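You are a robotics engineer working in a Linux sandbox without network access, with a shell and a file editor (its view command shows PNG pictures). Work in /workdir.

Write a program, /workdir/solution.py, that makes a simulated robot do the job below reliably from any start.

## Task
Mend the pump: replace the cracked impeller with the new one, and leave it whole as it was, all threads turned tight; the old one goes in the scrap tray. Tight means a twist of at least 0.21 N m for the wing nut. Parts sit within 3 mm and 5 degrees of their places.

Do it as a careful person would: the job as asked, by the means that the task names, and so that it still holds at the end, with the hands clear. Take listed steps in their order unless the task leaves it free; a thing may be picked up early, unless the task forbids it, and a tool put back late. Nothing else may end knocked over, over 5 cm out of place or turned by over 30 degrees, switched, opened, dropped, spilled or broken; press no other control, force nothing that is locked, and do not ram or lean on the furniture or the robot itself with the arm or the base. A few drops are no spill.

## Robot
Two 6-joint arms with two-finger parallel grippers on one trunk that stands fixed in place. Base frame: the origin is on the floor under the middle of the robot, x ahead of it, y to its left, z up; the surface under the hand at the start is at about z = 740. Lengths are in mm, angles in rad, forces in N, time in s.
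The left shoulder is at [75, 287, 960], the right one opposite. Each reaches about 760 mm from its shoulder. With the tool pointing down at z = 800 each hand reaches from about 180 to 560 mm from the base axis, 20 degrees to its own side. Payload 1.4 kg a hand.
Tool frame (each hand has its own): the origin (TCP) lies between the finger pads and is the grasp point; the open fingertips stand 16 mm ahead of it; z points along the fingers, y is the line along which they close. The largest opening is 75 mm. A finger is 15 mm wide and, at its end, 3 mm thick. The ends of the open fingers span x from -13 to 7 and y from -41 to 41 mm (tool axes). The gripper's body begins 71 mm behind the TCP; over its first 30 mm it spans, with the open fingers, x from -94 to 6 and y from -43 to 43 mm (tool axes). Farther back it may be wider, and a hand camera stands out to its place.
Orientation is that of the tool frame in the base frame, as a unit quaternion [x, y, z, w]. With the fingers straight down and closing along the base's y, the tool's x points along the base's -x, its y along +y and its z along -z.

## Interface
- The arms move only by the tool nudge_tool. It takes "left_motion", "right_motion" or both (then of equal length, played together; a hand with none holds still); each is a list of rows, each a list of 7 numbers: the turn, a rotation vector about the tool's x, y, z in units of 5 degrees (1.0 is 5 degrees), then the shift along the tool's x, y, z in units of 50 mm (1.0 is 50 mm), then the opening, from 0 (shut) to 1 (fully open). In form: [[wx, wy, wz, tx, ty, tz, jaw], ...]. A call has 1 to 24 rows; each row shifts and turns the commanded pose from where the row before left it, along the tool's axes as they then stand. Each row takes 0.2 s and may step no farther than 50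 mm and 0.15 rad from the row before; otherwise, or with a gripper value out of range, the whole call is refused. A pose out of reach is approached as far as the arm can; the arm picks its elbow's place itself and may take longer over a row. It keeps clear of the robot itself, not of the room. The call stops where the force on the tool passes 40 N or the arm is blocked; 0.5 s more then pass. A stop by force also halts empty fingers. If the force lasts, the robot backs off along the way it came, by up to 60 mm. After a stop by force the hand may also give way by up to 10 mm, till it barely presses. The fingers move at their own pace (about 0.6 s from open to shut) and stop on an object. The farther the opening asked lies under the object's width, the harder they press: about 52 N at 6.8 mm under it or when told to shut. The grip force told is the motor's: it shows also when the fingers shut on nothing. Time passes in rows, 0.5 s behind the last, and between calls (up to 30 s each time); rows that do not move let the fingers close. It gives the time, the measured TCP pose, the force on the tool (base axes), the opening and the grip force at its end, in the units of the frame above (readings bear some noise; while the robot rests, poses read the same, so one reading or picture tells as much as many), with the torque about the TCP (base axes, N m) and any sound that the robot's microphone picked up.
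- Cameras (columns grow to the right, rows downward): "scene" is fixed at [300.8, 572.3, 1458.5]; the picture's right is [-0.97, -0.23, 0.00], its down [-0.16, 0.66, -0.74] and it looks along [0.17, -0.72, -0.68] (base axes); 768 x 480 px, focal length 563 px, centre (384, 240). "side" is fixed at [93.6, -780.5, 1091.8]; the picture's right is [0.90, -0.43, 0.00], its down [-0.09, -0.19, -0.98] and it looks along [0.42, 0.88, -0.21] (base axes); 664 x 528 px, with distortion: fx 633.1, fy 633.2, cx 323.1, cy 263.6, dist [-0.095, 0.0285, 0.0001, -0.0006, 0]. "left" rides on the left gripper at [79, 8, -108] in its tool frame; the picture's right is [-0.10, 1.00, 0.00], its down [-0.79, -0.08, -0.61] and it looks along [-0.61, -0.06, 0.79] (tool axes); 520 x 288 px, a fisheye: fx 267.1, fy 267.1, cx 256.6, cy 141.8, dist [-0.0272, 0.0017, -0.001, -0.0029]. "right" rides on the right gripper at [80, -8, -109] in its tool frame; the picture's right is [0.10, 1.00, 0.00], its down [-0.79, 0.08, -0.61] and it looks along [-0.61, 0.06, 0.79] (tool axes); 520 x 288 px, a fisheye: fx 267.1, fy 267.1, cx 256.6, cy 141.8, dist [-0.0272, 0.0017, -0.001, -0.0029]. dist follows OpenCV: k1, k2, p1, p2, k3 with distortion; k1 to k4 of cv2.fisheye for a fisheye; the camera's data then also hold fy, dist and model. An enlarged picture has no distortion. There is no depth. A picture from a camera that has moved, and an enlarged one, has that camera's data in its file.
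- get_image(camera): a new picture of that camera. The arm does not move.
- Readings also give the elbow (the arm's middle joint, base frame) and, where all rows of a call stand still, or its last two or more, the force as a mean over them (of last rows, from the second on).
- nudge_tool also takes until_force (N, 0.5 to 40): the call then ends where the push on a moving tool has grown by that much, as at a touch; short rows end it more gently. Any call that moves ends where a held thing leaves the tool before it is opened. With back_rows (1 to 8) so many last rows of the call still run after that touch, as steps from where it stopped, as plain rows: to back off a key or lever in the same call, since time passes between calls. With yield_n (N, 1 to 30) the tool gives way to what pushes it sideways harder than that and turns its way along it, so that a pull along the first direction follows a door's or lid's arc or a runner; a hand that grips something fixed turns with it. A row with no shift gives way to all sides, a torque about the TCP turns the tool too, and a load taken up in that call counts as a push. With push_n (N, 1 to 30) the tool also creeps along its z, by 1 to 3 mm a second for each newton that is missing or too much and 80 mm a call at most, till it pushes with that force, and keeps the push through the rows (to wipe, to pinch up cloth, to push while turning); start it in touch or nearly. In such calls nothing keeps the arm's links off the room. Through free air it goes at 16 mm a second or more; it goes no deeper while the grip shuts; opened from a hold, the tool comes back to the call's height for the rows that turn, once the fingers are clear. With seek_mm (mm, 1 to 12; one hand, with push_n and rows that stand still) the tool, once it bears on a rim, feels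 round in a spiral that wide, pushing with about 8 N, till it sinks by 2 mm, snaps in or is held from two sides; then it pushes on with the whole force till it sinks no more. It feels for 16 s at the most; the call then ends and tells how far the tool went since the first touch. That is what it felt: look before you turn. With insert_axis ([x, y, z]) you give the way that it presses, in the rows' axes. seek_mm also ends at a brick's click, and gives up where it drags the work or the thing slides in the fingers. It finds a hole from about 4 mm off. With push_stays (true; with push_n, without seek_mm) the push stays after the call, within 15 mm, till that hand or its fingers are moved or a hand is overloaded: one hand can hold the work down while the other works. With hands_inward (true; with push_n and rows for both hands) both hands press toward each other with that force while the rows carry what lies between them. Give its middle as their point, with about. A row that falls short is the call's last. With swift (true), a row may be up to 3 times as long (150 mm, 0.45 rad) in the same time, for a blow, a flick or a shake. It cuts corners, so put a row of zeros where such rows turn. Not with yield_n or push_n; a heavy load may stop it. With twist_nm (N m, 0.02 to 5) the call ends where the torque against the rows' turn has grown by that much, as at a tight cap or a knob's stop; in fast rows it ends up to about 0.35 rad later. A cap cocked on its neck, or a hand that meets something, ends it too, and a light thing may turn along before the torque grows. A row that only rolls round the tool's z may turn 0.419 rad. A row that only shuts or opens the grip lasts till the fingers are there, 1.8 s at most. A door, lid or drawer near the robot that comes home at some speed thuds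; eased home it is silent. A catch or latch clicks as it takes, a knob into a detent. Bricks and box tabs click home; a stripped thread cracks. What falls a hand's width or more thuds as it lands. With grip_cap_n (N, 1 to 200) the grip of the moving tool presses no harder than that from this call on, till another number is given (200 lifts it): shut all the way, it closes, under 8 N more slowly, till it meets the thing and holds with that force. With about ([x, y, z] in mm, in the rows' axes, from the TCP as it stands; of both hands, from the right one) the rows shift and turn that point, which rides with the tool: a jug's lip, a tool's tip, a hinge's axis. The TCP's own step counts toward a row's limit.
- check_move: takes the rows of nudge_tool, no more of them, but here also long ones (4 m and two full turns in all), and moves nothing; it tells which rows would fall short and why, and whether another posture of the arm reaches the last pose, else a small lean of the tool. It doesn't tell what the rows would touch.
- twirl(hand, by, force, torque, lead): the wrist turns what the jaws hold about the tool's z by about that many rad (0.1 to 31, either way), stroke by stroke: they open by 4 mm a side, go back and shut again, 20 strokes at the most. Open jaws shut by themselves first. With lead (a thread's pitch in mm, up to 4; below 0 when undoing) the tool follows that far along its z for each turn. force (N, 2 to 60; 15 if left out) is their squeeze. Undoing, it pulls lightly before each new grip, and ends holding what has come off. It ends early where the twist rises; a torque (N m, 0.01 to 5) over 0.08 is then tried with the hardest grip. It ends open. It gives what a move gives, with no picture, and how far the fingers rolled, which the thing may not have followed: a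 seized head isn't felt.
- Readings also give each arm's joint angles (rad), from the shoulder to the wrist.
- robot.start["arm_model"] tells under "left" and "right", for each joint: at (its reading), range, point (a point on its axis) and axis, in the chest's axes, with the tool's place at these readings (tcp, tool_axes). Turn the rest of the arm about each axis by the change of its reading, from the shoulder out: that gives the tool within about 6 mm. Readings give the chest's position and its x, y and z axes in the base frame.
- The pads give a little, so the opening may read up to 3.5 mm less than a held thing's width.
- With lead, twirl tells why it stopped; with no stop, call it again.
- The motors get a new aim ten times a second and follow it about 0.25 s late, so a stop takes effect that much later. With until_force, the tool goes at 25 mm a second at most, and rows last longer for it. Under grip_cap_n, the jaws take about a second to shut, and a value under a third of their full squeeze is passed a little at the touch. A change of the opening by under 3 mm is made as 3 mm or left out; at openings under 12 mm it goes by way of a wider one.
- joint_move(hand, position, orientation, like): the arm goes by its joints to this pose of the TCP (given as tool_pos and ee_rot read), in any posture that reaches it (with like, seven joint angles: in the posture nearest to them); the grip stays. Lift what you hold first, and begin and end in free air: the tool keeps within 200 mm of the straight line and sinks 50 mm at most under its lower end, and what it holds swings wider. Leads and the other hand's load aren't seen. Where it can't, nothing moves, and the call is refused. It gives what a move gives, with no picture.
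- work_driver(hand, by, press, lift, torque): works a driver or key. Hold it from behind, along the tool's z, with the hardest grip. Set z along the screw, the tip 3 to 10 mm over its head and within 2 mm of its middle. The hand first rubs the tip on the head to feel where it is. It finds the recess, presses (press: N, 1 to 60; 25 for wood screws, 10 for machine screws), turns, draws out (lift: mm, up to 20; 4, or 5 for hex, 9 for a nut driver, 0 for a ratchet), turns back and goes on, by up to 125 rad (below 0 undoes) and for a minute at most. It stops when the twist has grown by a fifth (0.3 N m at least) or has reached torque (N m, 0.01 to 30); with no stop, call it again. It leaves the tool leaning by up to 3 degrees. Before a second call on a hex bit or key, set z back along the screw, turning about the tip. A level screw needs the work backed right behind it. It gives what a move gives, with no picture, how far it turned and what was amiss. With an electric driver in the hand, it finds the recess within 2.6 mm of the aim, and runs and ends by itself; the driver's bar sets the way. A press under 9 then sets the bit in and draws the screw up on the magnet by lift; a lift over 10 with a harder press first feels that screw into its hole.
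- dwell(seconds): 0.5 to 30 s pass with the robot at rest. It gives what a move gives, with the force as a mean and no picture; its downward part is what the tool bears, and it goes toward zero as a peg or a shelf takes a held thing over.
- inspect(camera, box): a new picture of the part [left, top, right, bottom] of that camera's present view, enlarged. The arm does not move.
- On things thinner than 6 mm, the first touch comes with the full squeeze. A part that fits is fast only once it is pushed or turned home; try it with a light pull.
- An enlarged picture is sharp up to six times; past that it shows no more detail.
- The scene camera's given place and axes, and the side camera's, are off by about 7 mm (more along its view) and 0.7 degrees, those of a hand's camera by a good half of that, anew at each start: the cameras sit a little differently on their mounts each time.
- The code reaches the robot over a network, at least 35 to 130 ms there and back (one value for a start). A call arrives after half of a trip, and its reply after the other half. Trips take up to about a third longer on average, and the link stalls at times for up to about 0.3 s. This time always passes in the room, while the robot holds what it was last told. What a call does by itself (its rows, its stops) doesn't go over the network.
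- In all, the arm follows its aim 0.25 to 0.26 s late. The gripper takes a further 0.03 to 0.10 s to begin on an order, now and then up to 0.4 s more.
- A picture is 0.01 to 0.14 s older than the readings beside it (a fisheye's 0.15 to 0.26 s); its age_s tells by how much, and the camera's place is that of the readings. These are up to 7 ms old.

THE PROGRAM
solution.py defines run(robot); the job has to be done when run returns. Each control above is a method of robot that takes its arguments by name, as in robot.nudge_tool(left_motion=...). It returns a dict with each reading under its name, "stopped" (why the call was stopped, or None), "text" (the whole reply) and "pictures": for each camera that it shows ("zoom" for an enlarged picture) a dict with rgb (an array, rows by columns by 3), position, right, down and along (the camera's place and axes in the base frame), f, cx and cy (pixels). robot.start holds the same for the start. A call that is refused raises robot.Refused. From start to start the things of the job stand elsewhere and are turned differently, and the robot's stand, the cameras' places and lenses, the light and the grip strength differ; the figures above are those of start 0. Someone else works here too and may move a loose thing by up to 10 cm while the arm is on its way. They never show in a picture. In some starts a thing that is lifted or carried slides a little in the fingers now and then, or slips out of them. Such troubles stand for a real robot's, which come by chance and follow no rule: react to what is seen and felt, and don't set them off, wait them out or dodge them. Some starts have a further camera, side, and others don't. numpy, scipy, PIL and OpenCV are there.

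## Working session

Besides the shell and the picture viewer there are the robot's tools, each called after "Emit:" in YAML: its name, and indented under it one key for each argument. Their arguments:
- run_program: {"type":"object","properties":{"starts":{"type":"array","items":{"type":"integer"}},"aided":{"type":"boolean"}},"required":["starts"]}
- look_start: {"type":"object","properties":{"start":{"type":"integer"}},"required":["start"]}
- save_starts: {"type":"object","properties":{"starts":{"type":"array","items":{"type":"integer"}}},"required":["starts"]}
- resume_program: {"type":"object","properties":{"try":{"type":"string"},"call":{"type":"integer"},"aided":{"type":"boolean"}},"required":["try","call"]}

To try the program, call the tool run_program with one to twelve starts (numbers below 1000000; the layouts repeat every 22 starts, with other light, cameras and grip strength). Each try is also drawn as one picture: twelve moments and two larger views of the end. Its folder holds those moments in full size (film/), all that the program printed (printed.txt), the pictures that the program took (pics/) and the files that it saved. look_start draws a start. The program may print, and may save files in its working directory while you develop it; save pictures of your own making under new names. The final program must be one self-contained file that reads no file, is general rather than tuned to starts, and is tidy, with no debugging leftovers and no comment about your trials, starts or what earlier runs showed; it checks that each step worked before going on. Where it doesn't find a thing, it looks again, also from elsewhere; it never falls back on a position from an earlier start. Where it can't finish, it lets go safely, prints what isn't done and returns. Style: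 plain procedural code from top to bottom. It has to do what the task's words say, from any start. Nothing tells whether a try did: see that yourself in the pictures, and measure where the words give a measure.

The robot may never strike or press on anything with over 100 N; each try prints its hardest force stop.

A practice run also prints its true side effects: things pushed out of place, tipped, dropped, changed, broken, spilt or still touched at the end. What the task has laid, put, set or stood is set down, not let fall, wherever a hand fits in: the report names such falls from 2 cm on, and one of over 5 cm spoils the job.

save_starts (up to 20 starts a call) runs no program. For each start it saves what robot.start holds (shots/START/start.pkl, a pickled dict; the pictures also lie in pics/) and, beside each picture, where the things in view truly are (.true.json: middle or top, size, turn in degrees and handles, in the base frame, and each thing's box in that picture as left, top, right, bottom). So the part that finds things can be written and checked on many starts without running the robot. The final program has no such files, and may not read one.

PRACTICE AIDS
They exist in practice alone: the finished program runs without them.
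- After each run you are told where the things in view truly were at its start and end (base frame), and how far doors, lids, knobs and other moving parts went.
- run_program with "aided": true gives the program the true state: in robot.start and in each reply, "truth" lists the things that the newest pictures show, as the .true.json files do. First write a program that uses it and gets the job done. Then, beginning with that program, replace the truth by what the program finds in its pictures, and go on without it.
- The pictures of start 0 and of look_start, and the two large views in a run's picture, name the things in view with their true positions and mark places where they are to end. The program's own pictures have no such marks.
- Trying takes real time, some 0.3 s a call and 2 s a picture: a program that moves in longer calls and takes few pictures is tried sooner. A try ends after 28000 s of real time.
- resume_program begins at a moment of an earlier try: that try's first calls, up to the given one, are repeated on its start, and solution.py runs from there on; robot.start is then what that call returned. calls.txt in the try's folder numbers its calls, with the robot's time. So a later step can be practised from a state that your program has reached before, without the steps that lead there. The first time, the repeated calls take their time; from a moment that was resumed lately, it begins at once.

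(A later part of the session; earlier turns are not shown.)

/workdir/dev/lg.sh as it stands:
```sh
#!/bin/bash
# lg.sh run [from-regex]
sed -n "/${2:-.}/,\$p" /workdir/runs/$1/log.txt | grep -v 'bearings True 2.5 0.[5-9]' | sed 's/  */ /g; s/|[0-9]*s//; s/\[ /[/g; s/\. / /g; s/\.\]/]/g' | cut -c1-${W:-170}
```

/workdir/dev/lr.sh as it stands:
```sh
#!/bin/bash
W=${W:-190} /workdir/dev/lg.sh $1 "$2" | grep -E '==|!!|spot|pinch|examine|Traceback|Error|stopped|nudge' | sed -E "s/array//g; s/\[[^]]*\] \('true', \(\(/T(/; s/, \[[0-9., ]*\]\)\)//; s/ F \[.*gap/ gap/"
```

```bash
cd /workdir; dev/lr.sh 033_start18
```

```text
#341 == trial topple new impeller
#357 == comb new impeller [65.2 300.8 777.7] yaw 89.4 tilt 89.8 ('true', (([63., 322., 777]), 0.0, 90
#357 == rescue new impeller left [0 4.7 45.6] yaw 90.0 tilt 56.0 [63 346.4 781.5] yaw -90.2 tilt 45.7
#361 spot new impeller True 1 0.72 [65.1 300 780 ] yaw 91.1 tilt 89.4 T([63., 322., 777]), 0.0, 90
#364 spot new impeller True 1 0.66 [64.8 299.2 779.1] yaw 91.1 tilt 89.3 T([63., 322., 777]), 0.0, 90
#371 pinch new impeller [62.8 345.8 784.3] yaw -90.6 tilt 43.3 gap 11.0 50.1
#376 examine True 0.34 11.0 22 0.67 [-140.4 290 781.7] yaw -36.3 tilt 19.7 T([-144., 283., 797]), -126.0, 20
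#384 spot new impeller True 1 0.66 [-140 296 755.1] yaw -35.1 tilt 0.4 T([-138., 293., 774]), -125.0, 0
#384 == recovered new impeller [-140 296 755.1] yaw -35.1 tilt 0.4 ('true', (([-138., 293., 774]), -125.0, 0
#384 == trial lay left nut
#388 spot left nut True 1 0.61 [-77.3 120.5 752.2] yaw 145.6 tilt 0.3 T([-74., 117., 762]), 56.0, 0
#391 spot left nut True 1 0.67 [-80.1 121.1 752.9] yaw 146.2 tilt 0.3 T([-74., 117., 762]), 56.0, 0
#394 pinch left nut [-85.8 125.4 771.6] yaw -33.9 tilt 38.1 gap 31.0 50.3
#409 == comb left nut False False
#418 == comb left nut False False
#427 == comb left nut [-99 125.2 760.9] yaw 125.6 tilt 62.4 ('true', (([-98., 122., 758]), -17.0, 117
#427 == rescue left nut None None None
#427 == trouble the left nut is out of reach
#427 == trial drop cover
#433 spot cover True 1 0.71 [-91.4 -225 750.2] yaw -20.6 tilt 0.5 T([-91., -224., 763]), -111.0, 0
#436 spot cover True 1 0.74 [-91.7 -226.2 751.5] yaw -20.8 tilt 0.5 T([-91., -224., 763]), -111.0, 0
#439 pinch cover [-95.7 -226.9 774.7] yaw 9.1 tilt 14.6 gap 30.5 49.9
#449 == comb cover [-0.9 89.8 807.9] yaw -6.2 tilt 55.7 ('true', (([-1., 98., 814]), -95.0, 56
#453 spot cover True 1 0.65 [-2 91.8 809.2] yaw -5.5 tilt 55.6 T([-1., 98., 814]), -95.0, 56
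#456 spot cover True 1 0.68 [-1.7 91.4 808.3] yaw -5.0 tilt 55.5 T([0., 98., 814]), -95.0, 55
#464 !! pinch the fingers did not close on the cover
#464 == trouble the fingers did not close on the cover
#464 == free hands
#471 == comb cover [37 73.3 761 ] yaw -141.3 tilt 0.0 ('true', (([36., 72., 773]), -52.0, 0
#471 == recovered cover [37 73.3 761 ] yaw -141.3 tilt 0.0 ('true', (([36., 72., 773]), -52.0, 0
#471 == trial lay right nut
#477 spot right nut True 1 0.68 [-76.4 -122 752 ] yaw -155.2 tilt 0.5 T([-74., -122., 762]), 114.0, 0
#480 spot right nut True 1 0.71 [-75.9 -124 752 ] yaw -154.7 tilt 0.5 T([-74., -122., 762]), 114.0, 0
#483 pinch right nut [-81.3 -126.7 772.2] yaw 25.4 tilt 38.0 gap 30.7 50.0
#499 == comb right nut [-86.6 -100.5 759.8] yaw 103.1 tilt 88.7 ('true', (([-83., -110., 759]), 13.0, 90
#499 == rescue right nut right [9.4 -2 21.4] yaw -12.0 tilt 56.0 [-82.2 -121.7 768.9] yaw 103.4 tilt 35.5
#503 spot right nut True 1 0.69 [-85.4 -101 758.3] yaw 102.8 tilt 89.4 T([-83., -110., 759]), 13.0, 90
#506 spot right nut True 1 0.7 [-85.2 -101.7 758.4] yaw 102.8 tilt 89.1 T([-83., -110., 759]), 13.0, 90
#513 pinch right nut [-84.7 -122.9 770.3] yaw 102.4 tilt 34.0 gap 30.5 49.7
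#517 examine True 0.0 30.5 1 0.78 [-133.1 -196.3 774.4] yaw 89.6 tilt 17.0 T([-130., -196., 782]), 0.0, 19
#519 nudge_tool right 7 t 929.3 [325.6, -187.1, 781.4] gap 30.5 50.4 ['the right forearm leant on something, up to 9 N']
#520 nudge_tool right 3 t 930.5 [325.5, -187.5, 781.9] gap 30.5 50.5 ['the right forearm leant on something, up to 9 N']
#524 spot right nut True 1 0.69 [-134.6 -196.1 752.9] yaw 91.9 tilt 0.2 T([-131., -192., 762]), 2.0, 0
#524 == recovered right nut [-134.6 -196.1 752.9] yaw 91.9 tilt 0.2 ('true', (([-131., -192., 762]), 2.0, 0
#524 == trial lay new impeller
#530 spot new impeller True 1 0.73 [-138.5 295.9 753 ] yaw -35.3 tilt 0.8 T([-138., 293., 774]), -125.0, 0
#533 spot new impeller True 1 0.72 [-138.6 295.1 753.7] yaw -35.4 tilt 0.9 T([-138., 293., 774]), -125.0, 0
#536 pinch new impeller [-141 299.5 801.6] yaw -65.4 tilt 37.2 gap 11.3 49.3
#552 == comb new impeller [-104.9 293.8 777.4] yaw 97.5 tilt 89.5 ('true', (([-107., 313., 777]), 7.0, 90
#552 == rescue new impeller left [-1.6 -3.5 46.2] yaw -114.0 tilt 48.0 [-109.8 339.7 780.8] yaw -83.4 tilt 42.8
#556 spot new impeller True 1 0.69 [-107.4 293.1 778.6] yaw 95.9 tilt 89.4 T([-107., 313., 777]), 7.0, 90
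#559 spot new impeller True 1 0.67 [-106.5 292.8 778.9] yaw 96.6 tilt 89.8 T([-107., 313., 777]), 7.0, 90
#566 pinch new impeller [-110.7 339.3 784.7] yaw -82.6 tilt 42.4 gap 12.2 49.9
#570 examine True 0.34 12.2 22 0.56 [-135.9 250.6 777.7] yaw 36.8 tilt 11.6 T([-141., 250., 795]), 6.0, 13
#577 spot new impeller True 1 0.66 [-138.9 251.8 754.3] yaw 38.3 tilt 0.6 T([-138., 247., 774]), 8.0, 0
#577 == recovered new impeller [-138.9 251.8 754.3] yaw 38.3 tilt 0.6 ('true', (([-138., 247., 774]), 8.0, 0
#577 == trial drop cover
#581 spot cover True 1 0.69 [36.6 73.4 761.8] yaw -141.8 tilt 0.1 T([37., 72., 773]), -52.0, 0
#584 spot cover True 1 0.7 [36.7 73.5 761.8] yaw -141.9 tilt 0.2 T([37., 72., 773]), -52.0, 0
#591 pinch cover [40.8 85.2 792.3] yaw -111.4 tilt 24.7 gap 30.0 50.3
#604 == comb cover [-54 79.3 761 ] yaw -24.0 tilt 0.0 ('true', (([-54., 78., 773]), 65.0, 0
#604 == recovered cover [-54 79.3 761 ] yaw -24.0 tilt 0.0 ('true', (([-54., 78., 773]), 65.0, 0
#604 == trial drop new impeller
#610 spot new impeller True 1 0.75 [-139.1 250.7 752.9] yaw 38.4 tilt 0.3 T([-138., 247., 774]), 8.0, 0
#613 spot new impeller True 1 0.77 [-140.2 250.8 752.6] yaw 38.5 tilt 0.2 T([-138., 247., 774]), 8.0, 0
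#620 pinch new impeller [-143.8 250.1 801.4] yaw 8.5 tilt 15.2 gap 11.0 50.4
#635 == comb new impeller False False
#646 == comb new impeller False False
#652 == comb new impeller [-10.6 -31.7 832.4] yaw -179.9 tilt 0.0 ('true', (([-10., -32., 854]), -30.0, 0
#656 spot new impeller True 1 0.73 [-10.3 -31.1 831.6] yaw -179.9 tilt 0.2 T([-10., -32., 854]), -30.0, 0
#659 spot new impeller True 1 0.73 [-10.3 -31.2 831.7] yaw -179.9 tilt 0.3 T([-10., -32., 854]), -30.0, 0
#663 pinch new impeller [-13.1 -32.3 881 ] yaw 30.2 tilt 14.6 gap 11.0 49.6
#667 examine True 0.34 11.0 22 0.63 [-107.3 -122.4 781.1] yaw 177.2 tilt 0.1 T([-105., -120., 803]), -33.0, 0
#674 spot new impeller True 1 0.77 [-105.9 -120.9 751.9] yaw 177.4 tilt 0.2 T([-104., -120., 774]), -32.0, 0
#674 == recovered new impeller [-105.9 -120.9 751.9] yaw 177.4 tilt 0.2 ('true', (([-104., -120., 774]), -32.0, 0
```

```bash
cd /workdir; L=runs/033_start18/log.txt; f(){ awk -F'[#|]' -v a=$1 -v b=$2 '$2>=a && $2<=b' $L | sed 's/  */ /g; s/|[0-9]*s//; s/array//g' | grep -v "$3" | cut -c1-200; }; f 513 521 xxx; echo; f 449 465 'plausible\|bearings'; echo; f 625 652 'xxx' | uniq | grep -v 'plausible.*True'| head -40
```

```text
#513 pinch right nut [ -84.7 -122.9 770.3] yaw 102.4 tilt 34.0 F [-1.76 -1.22 6.2 ] T [-0.07 0.15 -0.01] gap 30.5 49.7
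#513 parking (None,) [-135. -195. 754.5] yaw 89.0 tilt 19.5
#515 travel right [-132.9 -192.2 799.9] yaw 76.8 tilt 36.4 err [ 1.2 -1.3 -8.5] 30.5
#517 bearings False 2.5 0.0 [0. 0. 0. 0. 0. 0.]
#517 examine True 0.0 30.5 1 0.78 [-133.1 -196.3 774.4] yaw 89.6 tilt 17.0 [ 0.7 0.7 -1.7 -2.5 -0.6 0.2] ('true', (([-130., -196., 782.]), 0.0, 19, [768.0, 796.0]))
#518 carry err [ 1.1 1.1 -4.7] trim [ 0.3 1.5 -1.6]
#519 nudge_tool right 7 t 929.3 [325.6, -187.1, 781.4] F [-0.4, -0.3, 1.6] T [-0.13, 0.13, 0.03] gap 30.5 50.4 ['the right forearm leant on something, up to 9 N']
#519 bear 0 [-134.8 -195.4 756.2] yaw 89.8 tilt 17.1 F [-0. -0. 2.] 30.5
#520 nudge_tool right 3 t 930.5 [325.5, -187.5, 781.9] F [-2.2, -1.8, 1.5] T [0.01, -0.01, -0.01] gap 30.5 50.5 ['the right forearm leant on something, up to 9 N']

#449 anyhow [-17. 110. 776.] (14.6, '[ -2. 90.7 809.4] yaw -6.2 tilt 55.7')
#449 == comb cover [ -0.9 89.8 807.9] yaw -6.2 tilt 55.7 ('true', (([ -1., 98., 814.]), -95.0, 56, [749.0, 880.0]))
#449 way cover left [-3.7 0. 22.2] yaw -0.0 tilt 15.0
#451 travel left [ -6. 108.3 877.1] yaw -6.5 tilt 58.5 err [-0.3 0.2 2. ] 44.9
#453 spot cover True 1 0.65 [ -2. 91.8 809.2] yaw -5.5 tilt 55.6 [-1.1 2. 1.3 0.1 0.1 0.4] ('true', (([ -1., 98., 814.]), -95.0, 56, [749.0, 880.0]))
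#456 spot cover True 1 0.68 [ -1.7 91.4 808.3] yaw -5.0 tilt 55.5 [ 0.3 -0.3 -0.9 0.1 2.5 -3. ] ('true', (([ 0., 98., 814.]), -95.0, 55, [750.0, 878.0]))
#464 !! pinch the fingers did not close on the cover
#464 [ -6.6 109.4 820.3] yaw -4.7 tilt 57.4 F [ 0.12 0.49 -1.2 ] T [-0. -0.01 0.01] gap 0.0 35.7
#464 == trouble the fingers did not close on the cover
#464 == free hands

#626 travel left [-173.4 384.2 992.6] yaw -2.6 tilt 0.5 err [1.9 0. 2.6] 52.8
#628 travel right [-124.8 -134.2 963.1] yaw 26.4 tilt 15.4 err [-1.4 0.2 -1.9] 74.4
#629 bearings True 4 0.46 [ 1.78 1.38 -3.41 0.1 -0.13 -0.04]
#630 anyhow [ 16. -213. 786.] (3.9, '[ -5.2 -201. 806.1] yaw 159.9 tilt 49.2')
#631 anyhow [ 96. -189. 768.] (3.3, '[ 88.9 -202.9 778.8] yaw 4.2 tilt 37.6')
#632 anyhow [ 90. -276. 768.] (6.3, '[ 40. -243. 802.4] yaw -159.3 tilt 39.4')
#633 anyhow [ 21. -168. 786.] (2.4, '[ 50.9 -144. 805.6] yaw -75.9 tilt 85.8')
#634 anyhow [-98. 22. 764.] (-0.5, '[-138.9 14.6 769. ] yaw 18.9 tilt 66.0')
#635 anyhow [-103. 105. 764.] (-3.7, '[-67.8 58.1 748.7] yaw 134.4 tilt 74.7')
#635 == comb new impeller False False
#637 bearings True 2.5 0.36 [-0.97 -0.84 0.84 -0.03 0.05 0.22]
#637 recognise r 29 [0. 0.] 0.17 [ -1. 2.3 797.4] yaw -3.6 tilt 1.3
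#639 travel right [-216.4 -145.2 964.8] yaw 34.7 tilt 15.2 err [ 0.3 -0.1 -0.2] 74.4
#640 bearings False 4 0.42 [ 2.61 2.72 -3.29 0.17 -0.97 -0.15]
#641 anyhow [ 15. -170. 786.] (2.6, '[ 42.9 -144.9 804.5] yaw -90.6 tilt 80.8')
#642 anyhow [ 12. -202. 783.] (4.1, '[ 24.8 -213.4 806.3] yaw -89.7 tilt 89.8')
#643 anyhow [ 52. -173. 786.] (2.1, '[ 53.1 -170. 767.5] yaw 127.0 tilt 84.4')
#644 anyhow [ 78. -277. 768.] (2.8, '[ 44.8 -245.9 769.9] yaw 86.1 tilt 77.2')
#645 anyhow [-104. 35. 764.] (-1.5, '[-127.6 10.5 791.5] yaw 174.3 tilt 54.3')
#646 anyhow [-133. -186. 779.] (3.4, '[-175.5 -173.7 771.8] yaw -164.3 tilt 66.5')
#646 == comb new impeller False False
#648 travel right [ -23.9 -126.2 966.4] yaw 21.3 tilt 17.1 err [-0.3 1.2 1.4] 74.4
#649 bearings True 4 0.48 [ 0.83 -1.48 -0.68 -0.11 -0.22 -0.02]
#650 anyhow [ 99. -191. 768.] (6.5, '[ 71. -201. 788.4] yaw 154.0 tilt 48.5')
#650 plausible new impeller False 0.78
#651 anyhow [ 97. -278. 768.] (4.2, '[ 68.4 -245.1 767.9] yaw 62.4 tilt 69.8')
#652 anyhow [ 6. -15. 841.] (20.6, '[-10.6 -31.7 832.4] yaw -179.9 tilt 1.0')
#652 == comb new impeller [-10.6 -31.7 832.4] yaw -179.9 tilt 0.0 ('true', (([-10., -32., 854.]), -30.0, 0, [832.0, 876.0]))
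#652 way new impeller right [ 3.2 1.9 49.2] yaw -150.0 tilt 15.0
```

```bash
cd /workdir; wc -l src/*.py; ls dev runs | head -150; cat build.sh
```

```text
   73 src/a_geo.py
  247 src/b_arm.py
  264 src/c_vis.py
   77 src/d_parts.py
  162 src/e_look.py
  135 src/f_plan.py
  142 src/g_handle.py
  234 src/h_find.py
  297 src/i_job.py
 1631 total
dev:
common.py
common_x.py
drop.py
e1.py
e10.py
e11.py
e12.py
e13.py
e14.py
e2.py
e3.py
e4.py
e5.py
e6.py
e7.py
e8.py
e9.py
ed1.py
ed2.py
ed3.py
ed4.py
ed5.py
ed6.py
ed7.py
ed8.py
f1.py
f2.py
f3.py
g1.py
g1fix.py
g2.py
g3.py
g4.py
geo0.py
harness.py
k1.py
kin0.py
kv.py
lg.sh
lr.sh
m1.py
m2.py
m3.py
m4.py
mock.py
mounts.pkl
new_clues.py
new_find.py
o1.py
r1.py
r2.py
s1.py
shape.pkl
shapefit.py
sub.py
t1.py
t10.py
t11.py
t12.py
t2.py
t3.py
t4.py
t5.py
t6.py
t7.py
t8.py
t9.py
v1.py
v2.py
v3.py
v4.py
v5.py
v6.py
v7.py
v8.py
v9.py
views.pkl
vis0.py
x_base.py
x_short.py
x_survey.py

runs:
003_start0
004_start0
005_start0
005_start22
006_start0
006_start1
006_start14
006_start2
006_start22
006_start3
006_start4
006_start5
006_start6
006_start8
007_start0
008_start0
009_start0
010_start0
011_start0
012_start0
013_start0
014_start0
015_start0
016_start0
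016_start1
016_start2
016_start3
017_start2
018_start0
019_start0
020_start0
021_start0
022_start0
023_start1
023_start14
023_start15
023_start3
024_start1
024_start14
024_start15
024_start3
025_start1
025_start14
025_start15
025_start3
026_start10
026_start11
026_start12
026_start13
026_start16
026_start17
026_start18
026_start19
026_start20
026_start21
026_start7
026_start9
027_start18
028_start18
029_start18
030_start100
030_start101
030_start102
030_start103
031_start18
032_start18
#!/bin/bash
# usage: build.sh experiment.py
cd /workdir; cat src/[a-x]_*.py dev/harness.py "$@" > solution.py; python3 -m py_compile solution.py
```

```bash
cd /workdir; cat src/a_geo.py src/b_arm.py
```

```text
from itertools import product

import cv2
import numpy as np
from scipy import ndimage
from scipy.spatial import ConvexHull
from scipy.spatial.transform import Rotation

# ---------------------------------------------------------------- frames


def turn(vector):
    return cv2.Rodrigues(np.array(vector, float))[0]


def frame(rotation=np.eye(3), place=(0, 0, 0)):
    pose = np.eye(4)
    pose[:3, :3], pose[:3, 3] = rotation, place
    return pose


def at(x=0, y=0, z=0, yaw=0):
    return frame(turn([0, 0, np.radians(yaw)]), (x, y, z))


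def inv(pose):
    return frame(pose[:3, :3].T, -pose[:3, :3].T @ pose[:3, 3])


def apply(pose, points):
    return np.asarray(points) @ pose[:3, :3].T + pose[:3, 3]


def bump(pose, step):
    """Shift a pose and turn it about its own origin, both in the outer axes."""
    return frame(turn(step[3:]) @ pose[:3, :3], pose[:3, 3] + step[:3])


def offset(goal, pose):
    """The step with which bump takes pose to goal."""
    return np.r_[goal[:3, 3] - pose[:3, 3], Rotation.from_matrix(goal[:3, :3] @ pose[:3, :3].T).as_rotvec()]


def line(start, goal, stride=30.0, swing=0.12):
    """Evenly spaced poses on the straight way, without the start."""
    step = offset(goal, start)
    count = int(np.ceil(max(np.linalg.norm(step[:3]) / stride, np.linalg.norm(step[3:]) / swing, 1e-6)))
    return [bump(start, step * (i + 1) / count) for i in range(count)]


def pointing(yaw, lean):
    """Tool axes: fingers down, leaning toward the heading yaw, closing across it (degrees)."""
    return at(yaw=yaw) @ frame(turn([0, -np.radians(lean), 0]) @ np.diag([-1.0, 1, -1]))


def yaw_of(pose):
    return np.degrees(np.arctan2(-pose[0, 1], pose[1, 1]))


def tilt_of(pose):
    return np.degrees(np.arccos(np.clip(pose[2, 2], -1, 1)))


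def wrap(angle, period=360):
    return (angle + period / 2) % period - period / 2


def lever(arm):
    """Maps a step of one point of a body to the step of the point that lies arm farther on."""
    matrix = np.eye(6)
    matrix[:3, 3:] = np.cross(np.eye(3), arm).T
    return matrix


# ---------------------------------------------------------------- arms

HANDS = ('left', 'right')
SIDE = {'left': 1, 'right': -1}
JOINTS = [0, 1, 3, 4, 5, 6]
FRICTION = np.array([4.5, 15, 7, 6, 7, 5]) / 1000  # how far each joint trails its aim, rad
STIFFNESS = np.array([80, 80, 80, 40, 12, 10]) * 1000  # N mm per rad
STRETCHED = 0.3  # the elbow's reading with the arm all but straight
ARM = {}
JOB = {}
PLACE = {}  # where each loose part is, in the pump's frame; a held one is left out


class Trouble(Exception):
    """A step did not work out."""


def forward(hand, q):
    """Tool pose as the motors read it, in the base frame, and its Jacobian."""
    arm = ARM[hand]
    rotation, shift = JOB['chest'][:3, :3], JOB['chest'][:3, 3]
    axes, points = [], []
    for axis, point, angle in zip(arm['axes'], arm['points'], q - arm['zero']):
        axes.append(rotation @ axis)
        points.append(rotation @ point + shift)
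        rotation = rotation @ turn(axis * angle)
        shift = points[-1] - rotation @ point
    pose = frame(rotation, shift) @ arm['tool']
    return pose, np.r_[np.cross(axes, pose[:3, 3] - points).T, np.array(axes).T]


def inverse(hand, goal, q):
    """Joint angles near q at which the motors read goal, or None."""
    for _ in range(25):
        pose, jacobian = forward(hand, q)
        change = np.linalg.lstsq(jacobian, offset(goal, pose), rcond=None)[0]
        q = q + change * min(1, 0.4 / max(abs(change).max(), 1e-9))
        if abs(change).max() < 1e-4:
            return q
    return None


# What parts the true tool pose from its reading: joint offsets, the stand and the tool's seat.
SPREAD = np.r_[[0.035] * 6, [12] * 3, [0.04] * 3, [2] * 3, [0.005] * 3]
LOCAL_SPREAD, LOCAL_RANGE = 0.004, 0.45
PLAY, PLAY_RANGE = 0.002, 0.25  # what holds for the newest sighting alone


def influence(pose, jacobian):
    return np.c_[jacobian, lever(pose[:3, 3] - [450, 0, 850]), np.kron(np.eye(2), pose[:3, :3])]


def error_at(hand, q):
    """Step from the read to the true tool pose, as learnt from the pictures so far."""
    arm = ARM[hand]
    if not arm['sightings']:
        return np.zeros(6)
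    pose, jacobian = forward(hand, q)
    near = np.exp(-0.5 * ((arm['seen_at'] - q) ** 2).sum(1) / LOCAL_RANGE ** 2)
    fresh = np.exp(-0.5 * ((arm['seen_at'][-1] - q) ** 2).sum() / PLAY_RANGE ** 2) * (PLAY / LOCAL_SPREAD) ** 2
    return influence(pose, jacobian) @ arm['overall'] + jacobian @ (near @ arm['local'] + fresh * arm['local'][-1])


def learn(hand, q, true_pose, noise):
    """Add a sighting of the true tool pose to the arm's error model, a Gaussian process."""
    arm = ARM[hand]
    pose, jacobian = forward(hand, q)
    axes = np.kron(np.eye(2), JOB['stand'][:3, :3])
    noise = axes @ noise @ axes.T + jacobian @ jacobian.T * PLAY ** 2
    arm['sightings'].append((q, offset(JOB['stand'] @ true_pose, pose), influence(pose, jacobian), noise))
    angles, errors, effects, noises = (np.array(column) for column in zip(*arm['sightings']))
    effect = effects.reshape(-1, len(SPREAD))
    near = np.exp(-0.5 * ((angles[:, None] - angles) ** 2).sum(2) / LOCAL_RANGE ** 2)
    kernel = effect * SPREAD ** 2 @ effect.T + LOCAL_SPREAD ** 2 * np.kron(near, np.ones((6, 6))) * (effect[:, :6] @ effect[:, :6].T)
    for i, block in enumerate(noises):
        kernel[6 * i:6 * i + 6, 6 * i:6 * i + 6] += block
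    weights = np.linalg.solve(kernel, errors.ravel())
    arm['seen_at'] = angles
    arm['overall'] = SPREAD ** 2 * (effect.T @ weights)
    arm['local'] = LOCAL_SPREAD ** 2 * np.einsum('nij,ni->nj', effects[:, :, :6], weights.reshape(-1, 6))


def tool_pose(hand, q=None):
    """True tool pose in the pump's frame."""
    q = ARM[hand]['q'] if q is None else q
    return inv(JOB['stand']) @ bump(forward(hand, q)[0], error_at(hand, q))


def joints_for(hand, goal, q=None):
    """Joint angles that truly bring the tool to goal (pump's frame), or None."""
    q = ARM[hand]['q'] if q is None else q
    for _ in range(3):
        q = inverse(hand, bump(JOB['stand'] @ goal, -error_at(hand, q)), q)
        if q is None:
            return None
    return q


def room(hand, q):
    """How far the joints are from their ends and the elbow from being stretched, rad."""
    if q is None:
        return -1.0
    low, high = ARM[hand]['range'].T
    return min((q - low).min(), (high - q).min(), 0.6 * (q[2] - STRETCHED))


def refined(hand, q, pose):
    """Joint angles as they were read, corrected by a pose that was read more finely."""
    better = inverse(hand, pose, q)
    return q if better is None or abs(better - q).max() > 0.1 else better


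def note(reply):
    for hand in HANDS:
        arm = ARM[hand]
        q = np.array(reply[hand + '_joint angles'])[JOINTS]
        arm['q'] = refined(hand, q, frame(forward(hand, q)[0][:3, :3], reply[hand + '_tool_pos']))
        arm['gap'], arm['grip'] = reply[hand + '_finger_gap'], reply[hand + '_grip_force']
        axes = JOB['stand'][:3, :3].T
        arm['force'], arm['torque'] = axes @ reply[hand + '_contact_force'], axes @ reply[hand + '_wrist_torque']
    return reply['stopped']


def camera_frame(picture):
    axes = np.array([picture['right'], picture['down'], picture['along']]).T
    return frame(Rotation.from_matrix(axes).as_matrix(), picture['position'])


def set_up(robot):
    start = robot.start
    JOB.clear()
    JOB.update(robot=robot, stand=at(430), chest=frame(np.array(start['chest axes']).T, start['chest position']))
    for hand in HANDS:
        model = start['arm_model'][hand]
        axes = np.array(model['axis'])[JOINTS]
        ARM[hand] = dict(axes=axes / np.linalg.norm(axes, axis=1)[:, None], points=np.array(model['point'])[JOINTS],
                         zero=np.array(model['at'])[JOINTS], range=np.array(model['range'])[JOINTS],
                         tool=frame(Rotation.from_matrix(np.array(model['tool_axes']).T).as_matrix(), model['tcp']),
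                         sightings=[], jaw=1.0, holds=None, load=0.0, trim=np.zeros(6), adrift=False)
    note(start)
    for hand in HANDS:
        arm = ARM[hand]
        arm['aim'] = forward(hand, arm['q'])[0]
        arm['told_mount'] = inv(arm['aim']) @ camera_frame(start['pictures'][hand])
        arm['mount'] = arm['told_mount']


def play(hand, aims, gap=None, **options):
    """Send the arm through aims (poses as the motors read them). Tells why it was stopped, if so."""
    arm = ARM[hand]
    if gap is not None:
        arm['jaw'] = float(np.clip(gap / 75, 0, 1))
    poses = [arm['aim']]
    for aim in aims:
        poses += line(poses[-1], aim, *((135, 0.435) if options.get('swift') else (45, 0.145)))
    for first in range(0, len(poses) - 1, 24):
        part = poses[first:first + 25]
        steps = [offset(inv(a) @ b, np.eye(4)).round(8) for a, b in zip(part, part[1:])]
        rows = [[*(np.degrees(step[3:]) / 5).tolist(), *(step[:3] / 50).tolist(), arm['jaw']] for step in steps]
        stopped = note(JOB['robot'].nudge_tool(**{hand + '_motion': rows}, **options))
        arm['aim'] = part[-1]
        if stopped:
            arm.update(aim=aim_for(hand, arm['q']), adrift=True)
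        if arm['holds'] and arm['gap'] < 2:
            raise Trouble('the %s slipped out of the fingers' % release(hand))
        if stopped:
            return stopped
    return None


def release(hand):
    """Note that the held part stays behind. Gives its name."""
    arm = ARM[hand]
    name = arm['holds']
    PLACE[name] = tool_pose(hand) @ arm['grasp']
    arm.update(holds=None, load=0.0)
    return name


def settle(hand):
    """After a stop the aim is known only roughly: in free air, give the arm a new one outright."""
    arm = ARM[hand]
    if arm['adrift']:
        aim, like = aim_for(hand, arm['q']), np.insert(arm['q'], 2, 0)
        note(JOB['robot'].joint_move(hand=hand, position=aim[:3, 3].tolist(), like=like.tolist(),
                                     orientation=Rotation.from_matrix(aim[:3, :3]).as_quat().tolist()))
        arm.update(aim=aim, adrift=False)


def aim_for(hand, q, press=0.0, drag=0):
    """The aim that holds the joints at q while the tool bears its load and presses down by press (N)."""
    lift = ARM[hand]['load'] - press
    return bump(forward(hand, q + lift * forward(hand, q)[1][2] / STIFFNESS + drag * FRICTION)[0], ARM[hand]['trim'])


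def lead(hand, angles, press=0.0):
    """Aims that run ahead of a way through the joint angles by what friction holds back, and rest at its end."""
    aims, last, drag = [], ARM[hand]['q'], np.zeros(6)
    for q in angles:
        drag = np.clip(drag + (q - last) / (0.35 * FRICTION), -1, 1)
        aims.append(aim_for(hand, q, press, drag))
        last = q
    return aims + [aims[-1], aim_for(hand, last, press)]


def shoulder(hand):
    return apply(inv(JOB['stand']) @ JOB['chest'], ARM[hand]['points'][0])[:2]


def heading_to(hand, pose):
    """The heading from a hand's shoulder to a pose."""
    x, y = pose[:2, 3] - shoulder(hand)
    return np.degrees(np.arctan2(y, x))


def trace(hand, poses):
    """Joint angles along the poses. Where the arm is too short for one, the tool leans outward as far as it takes."""
    angles = [ARM[hand]['q']]
    for pose in poses:
        axis = at(yaw=heading_to(hand, pose))[:3, 1]
        ways = (joints_for(hand, bump(pose, np.r_[0, 0, 0, -np.radians(lean) * axis]), angles[-1]) for lean in np.arange(0, 25, 0.7))
        q = next((q for q in ways if room(hand, q) > 0.06), None)
        if q is None:
            raise Trouble('a pose is out of the %s hand\'s reach' % hand)
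        angles.append(q)
    return angles[1:]


def follow(hand, poses, gap=None, press=0.0, **options):
    """Move the tool through true poses in the pump's frame."""
    return play(hand, lead(hand, trace(hand, poses), press), gap, **options)


def move(hand, goal, gap=None, stride=25.0):
    """Go straight to a pose in free air, and learn from the miss how to trim the aims."""
    arm = ARM[hand]
    angles = trace(hand, line(tool_pose(hand), goal, stride))
    if play(hand, lead(hand, angles), gap):
        raise Trouble('something is in the %s hand\'s way' % hand)
    miss = offset(forward(hand, angles[-1])[0], forward(hand, arm['q'])[0])
    arm['trim'] = arm['trim'] + 0.5 * miss / max(np.linalg.norm(miss[:3]) / 10, 1)


def jaws(hand, gap, rows=4, **options):
    return play(hand, [ARM[hand]['aim']] * rows, gap, **options)
```

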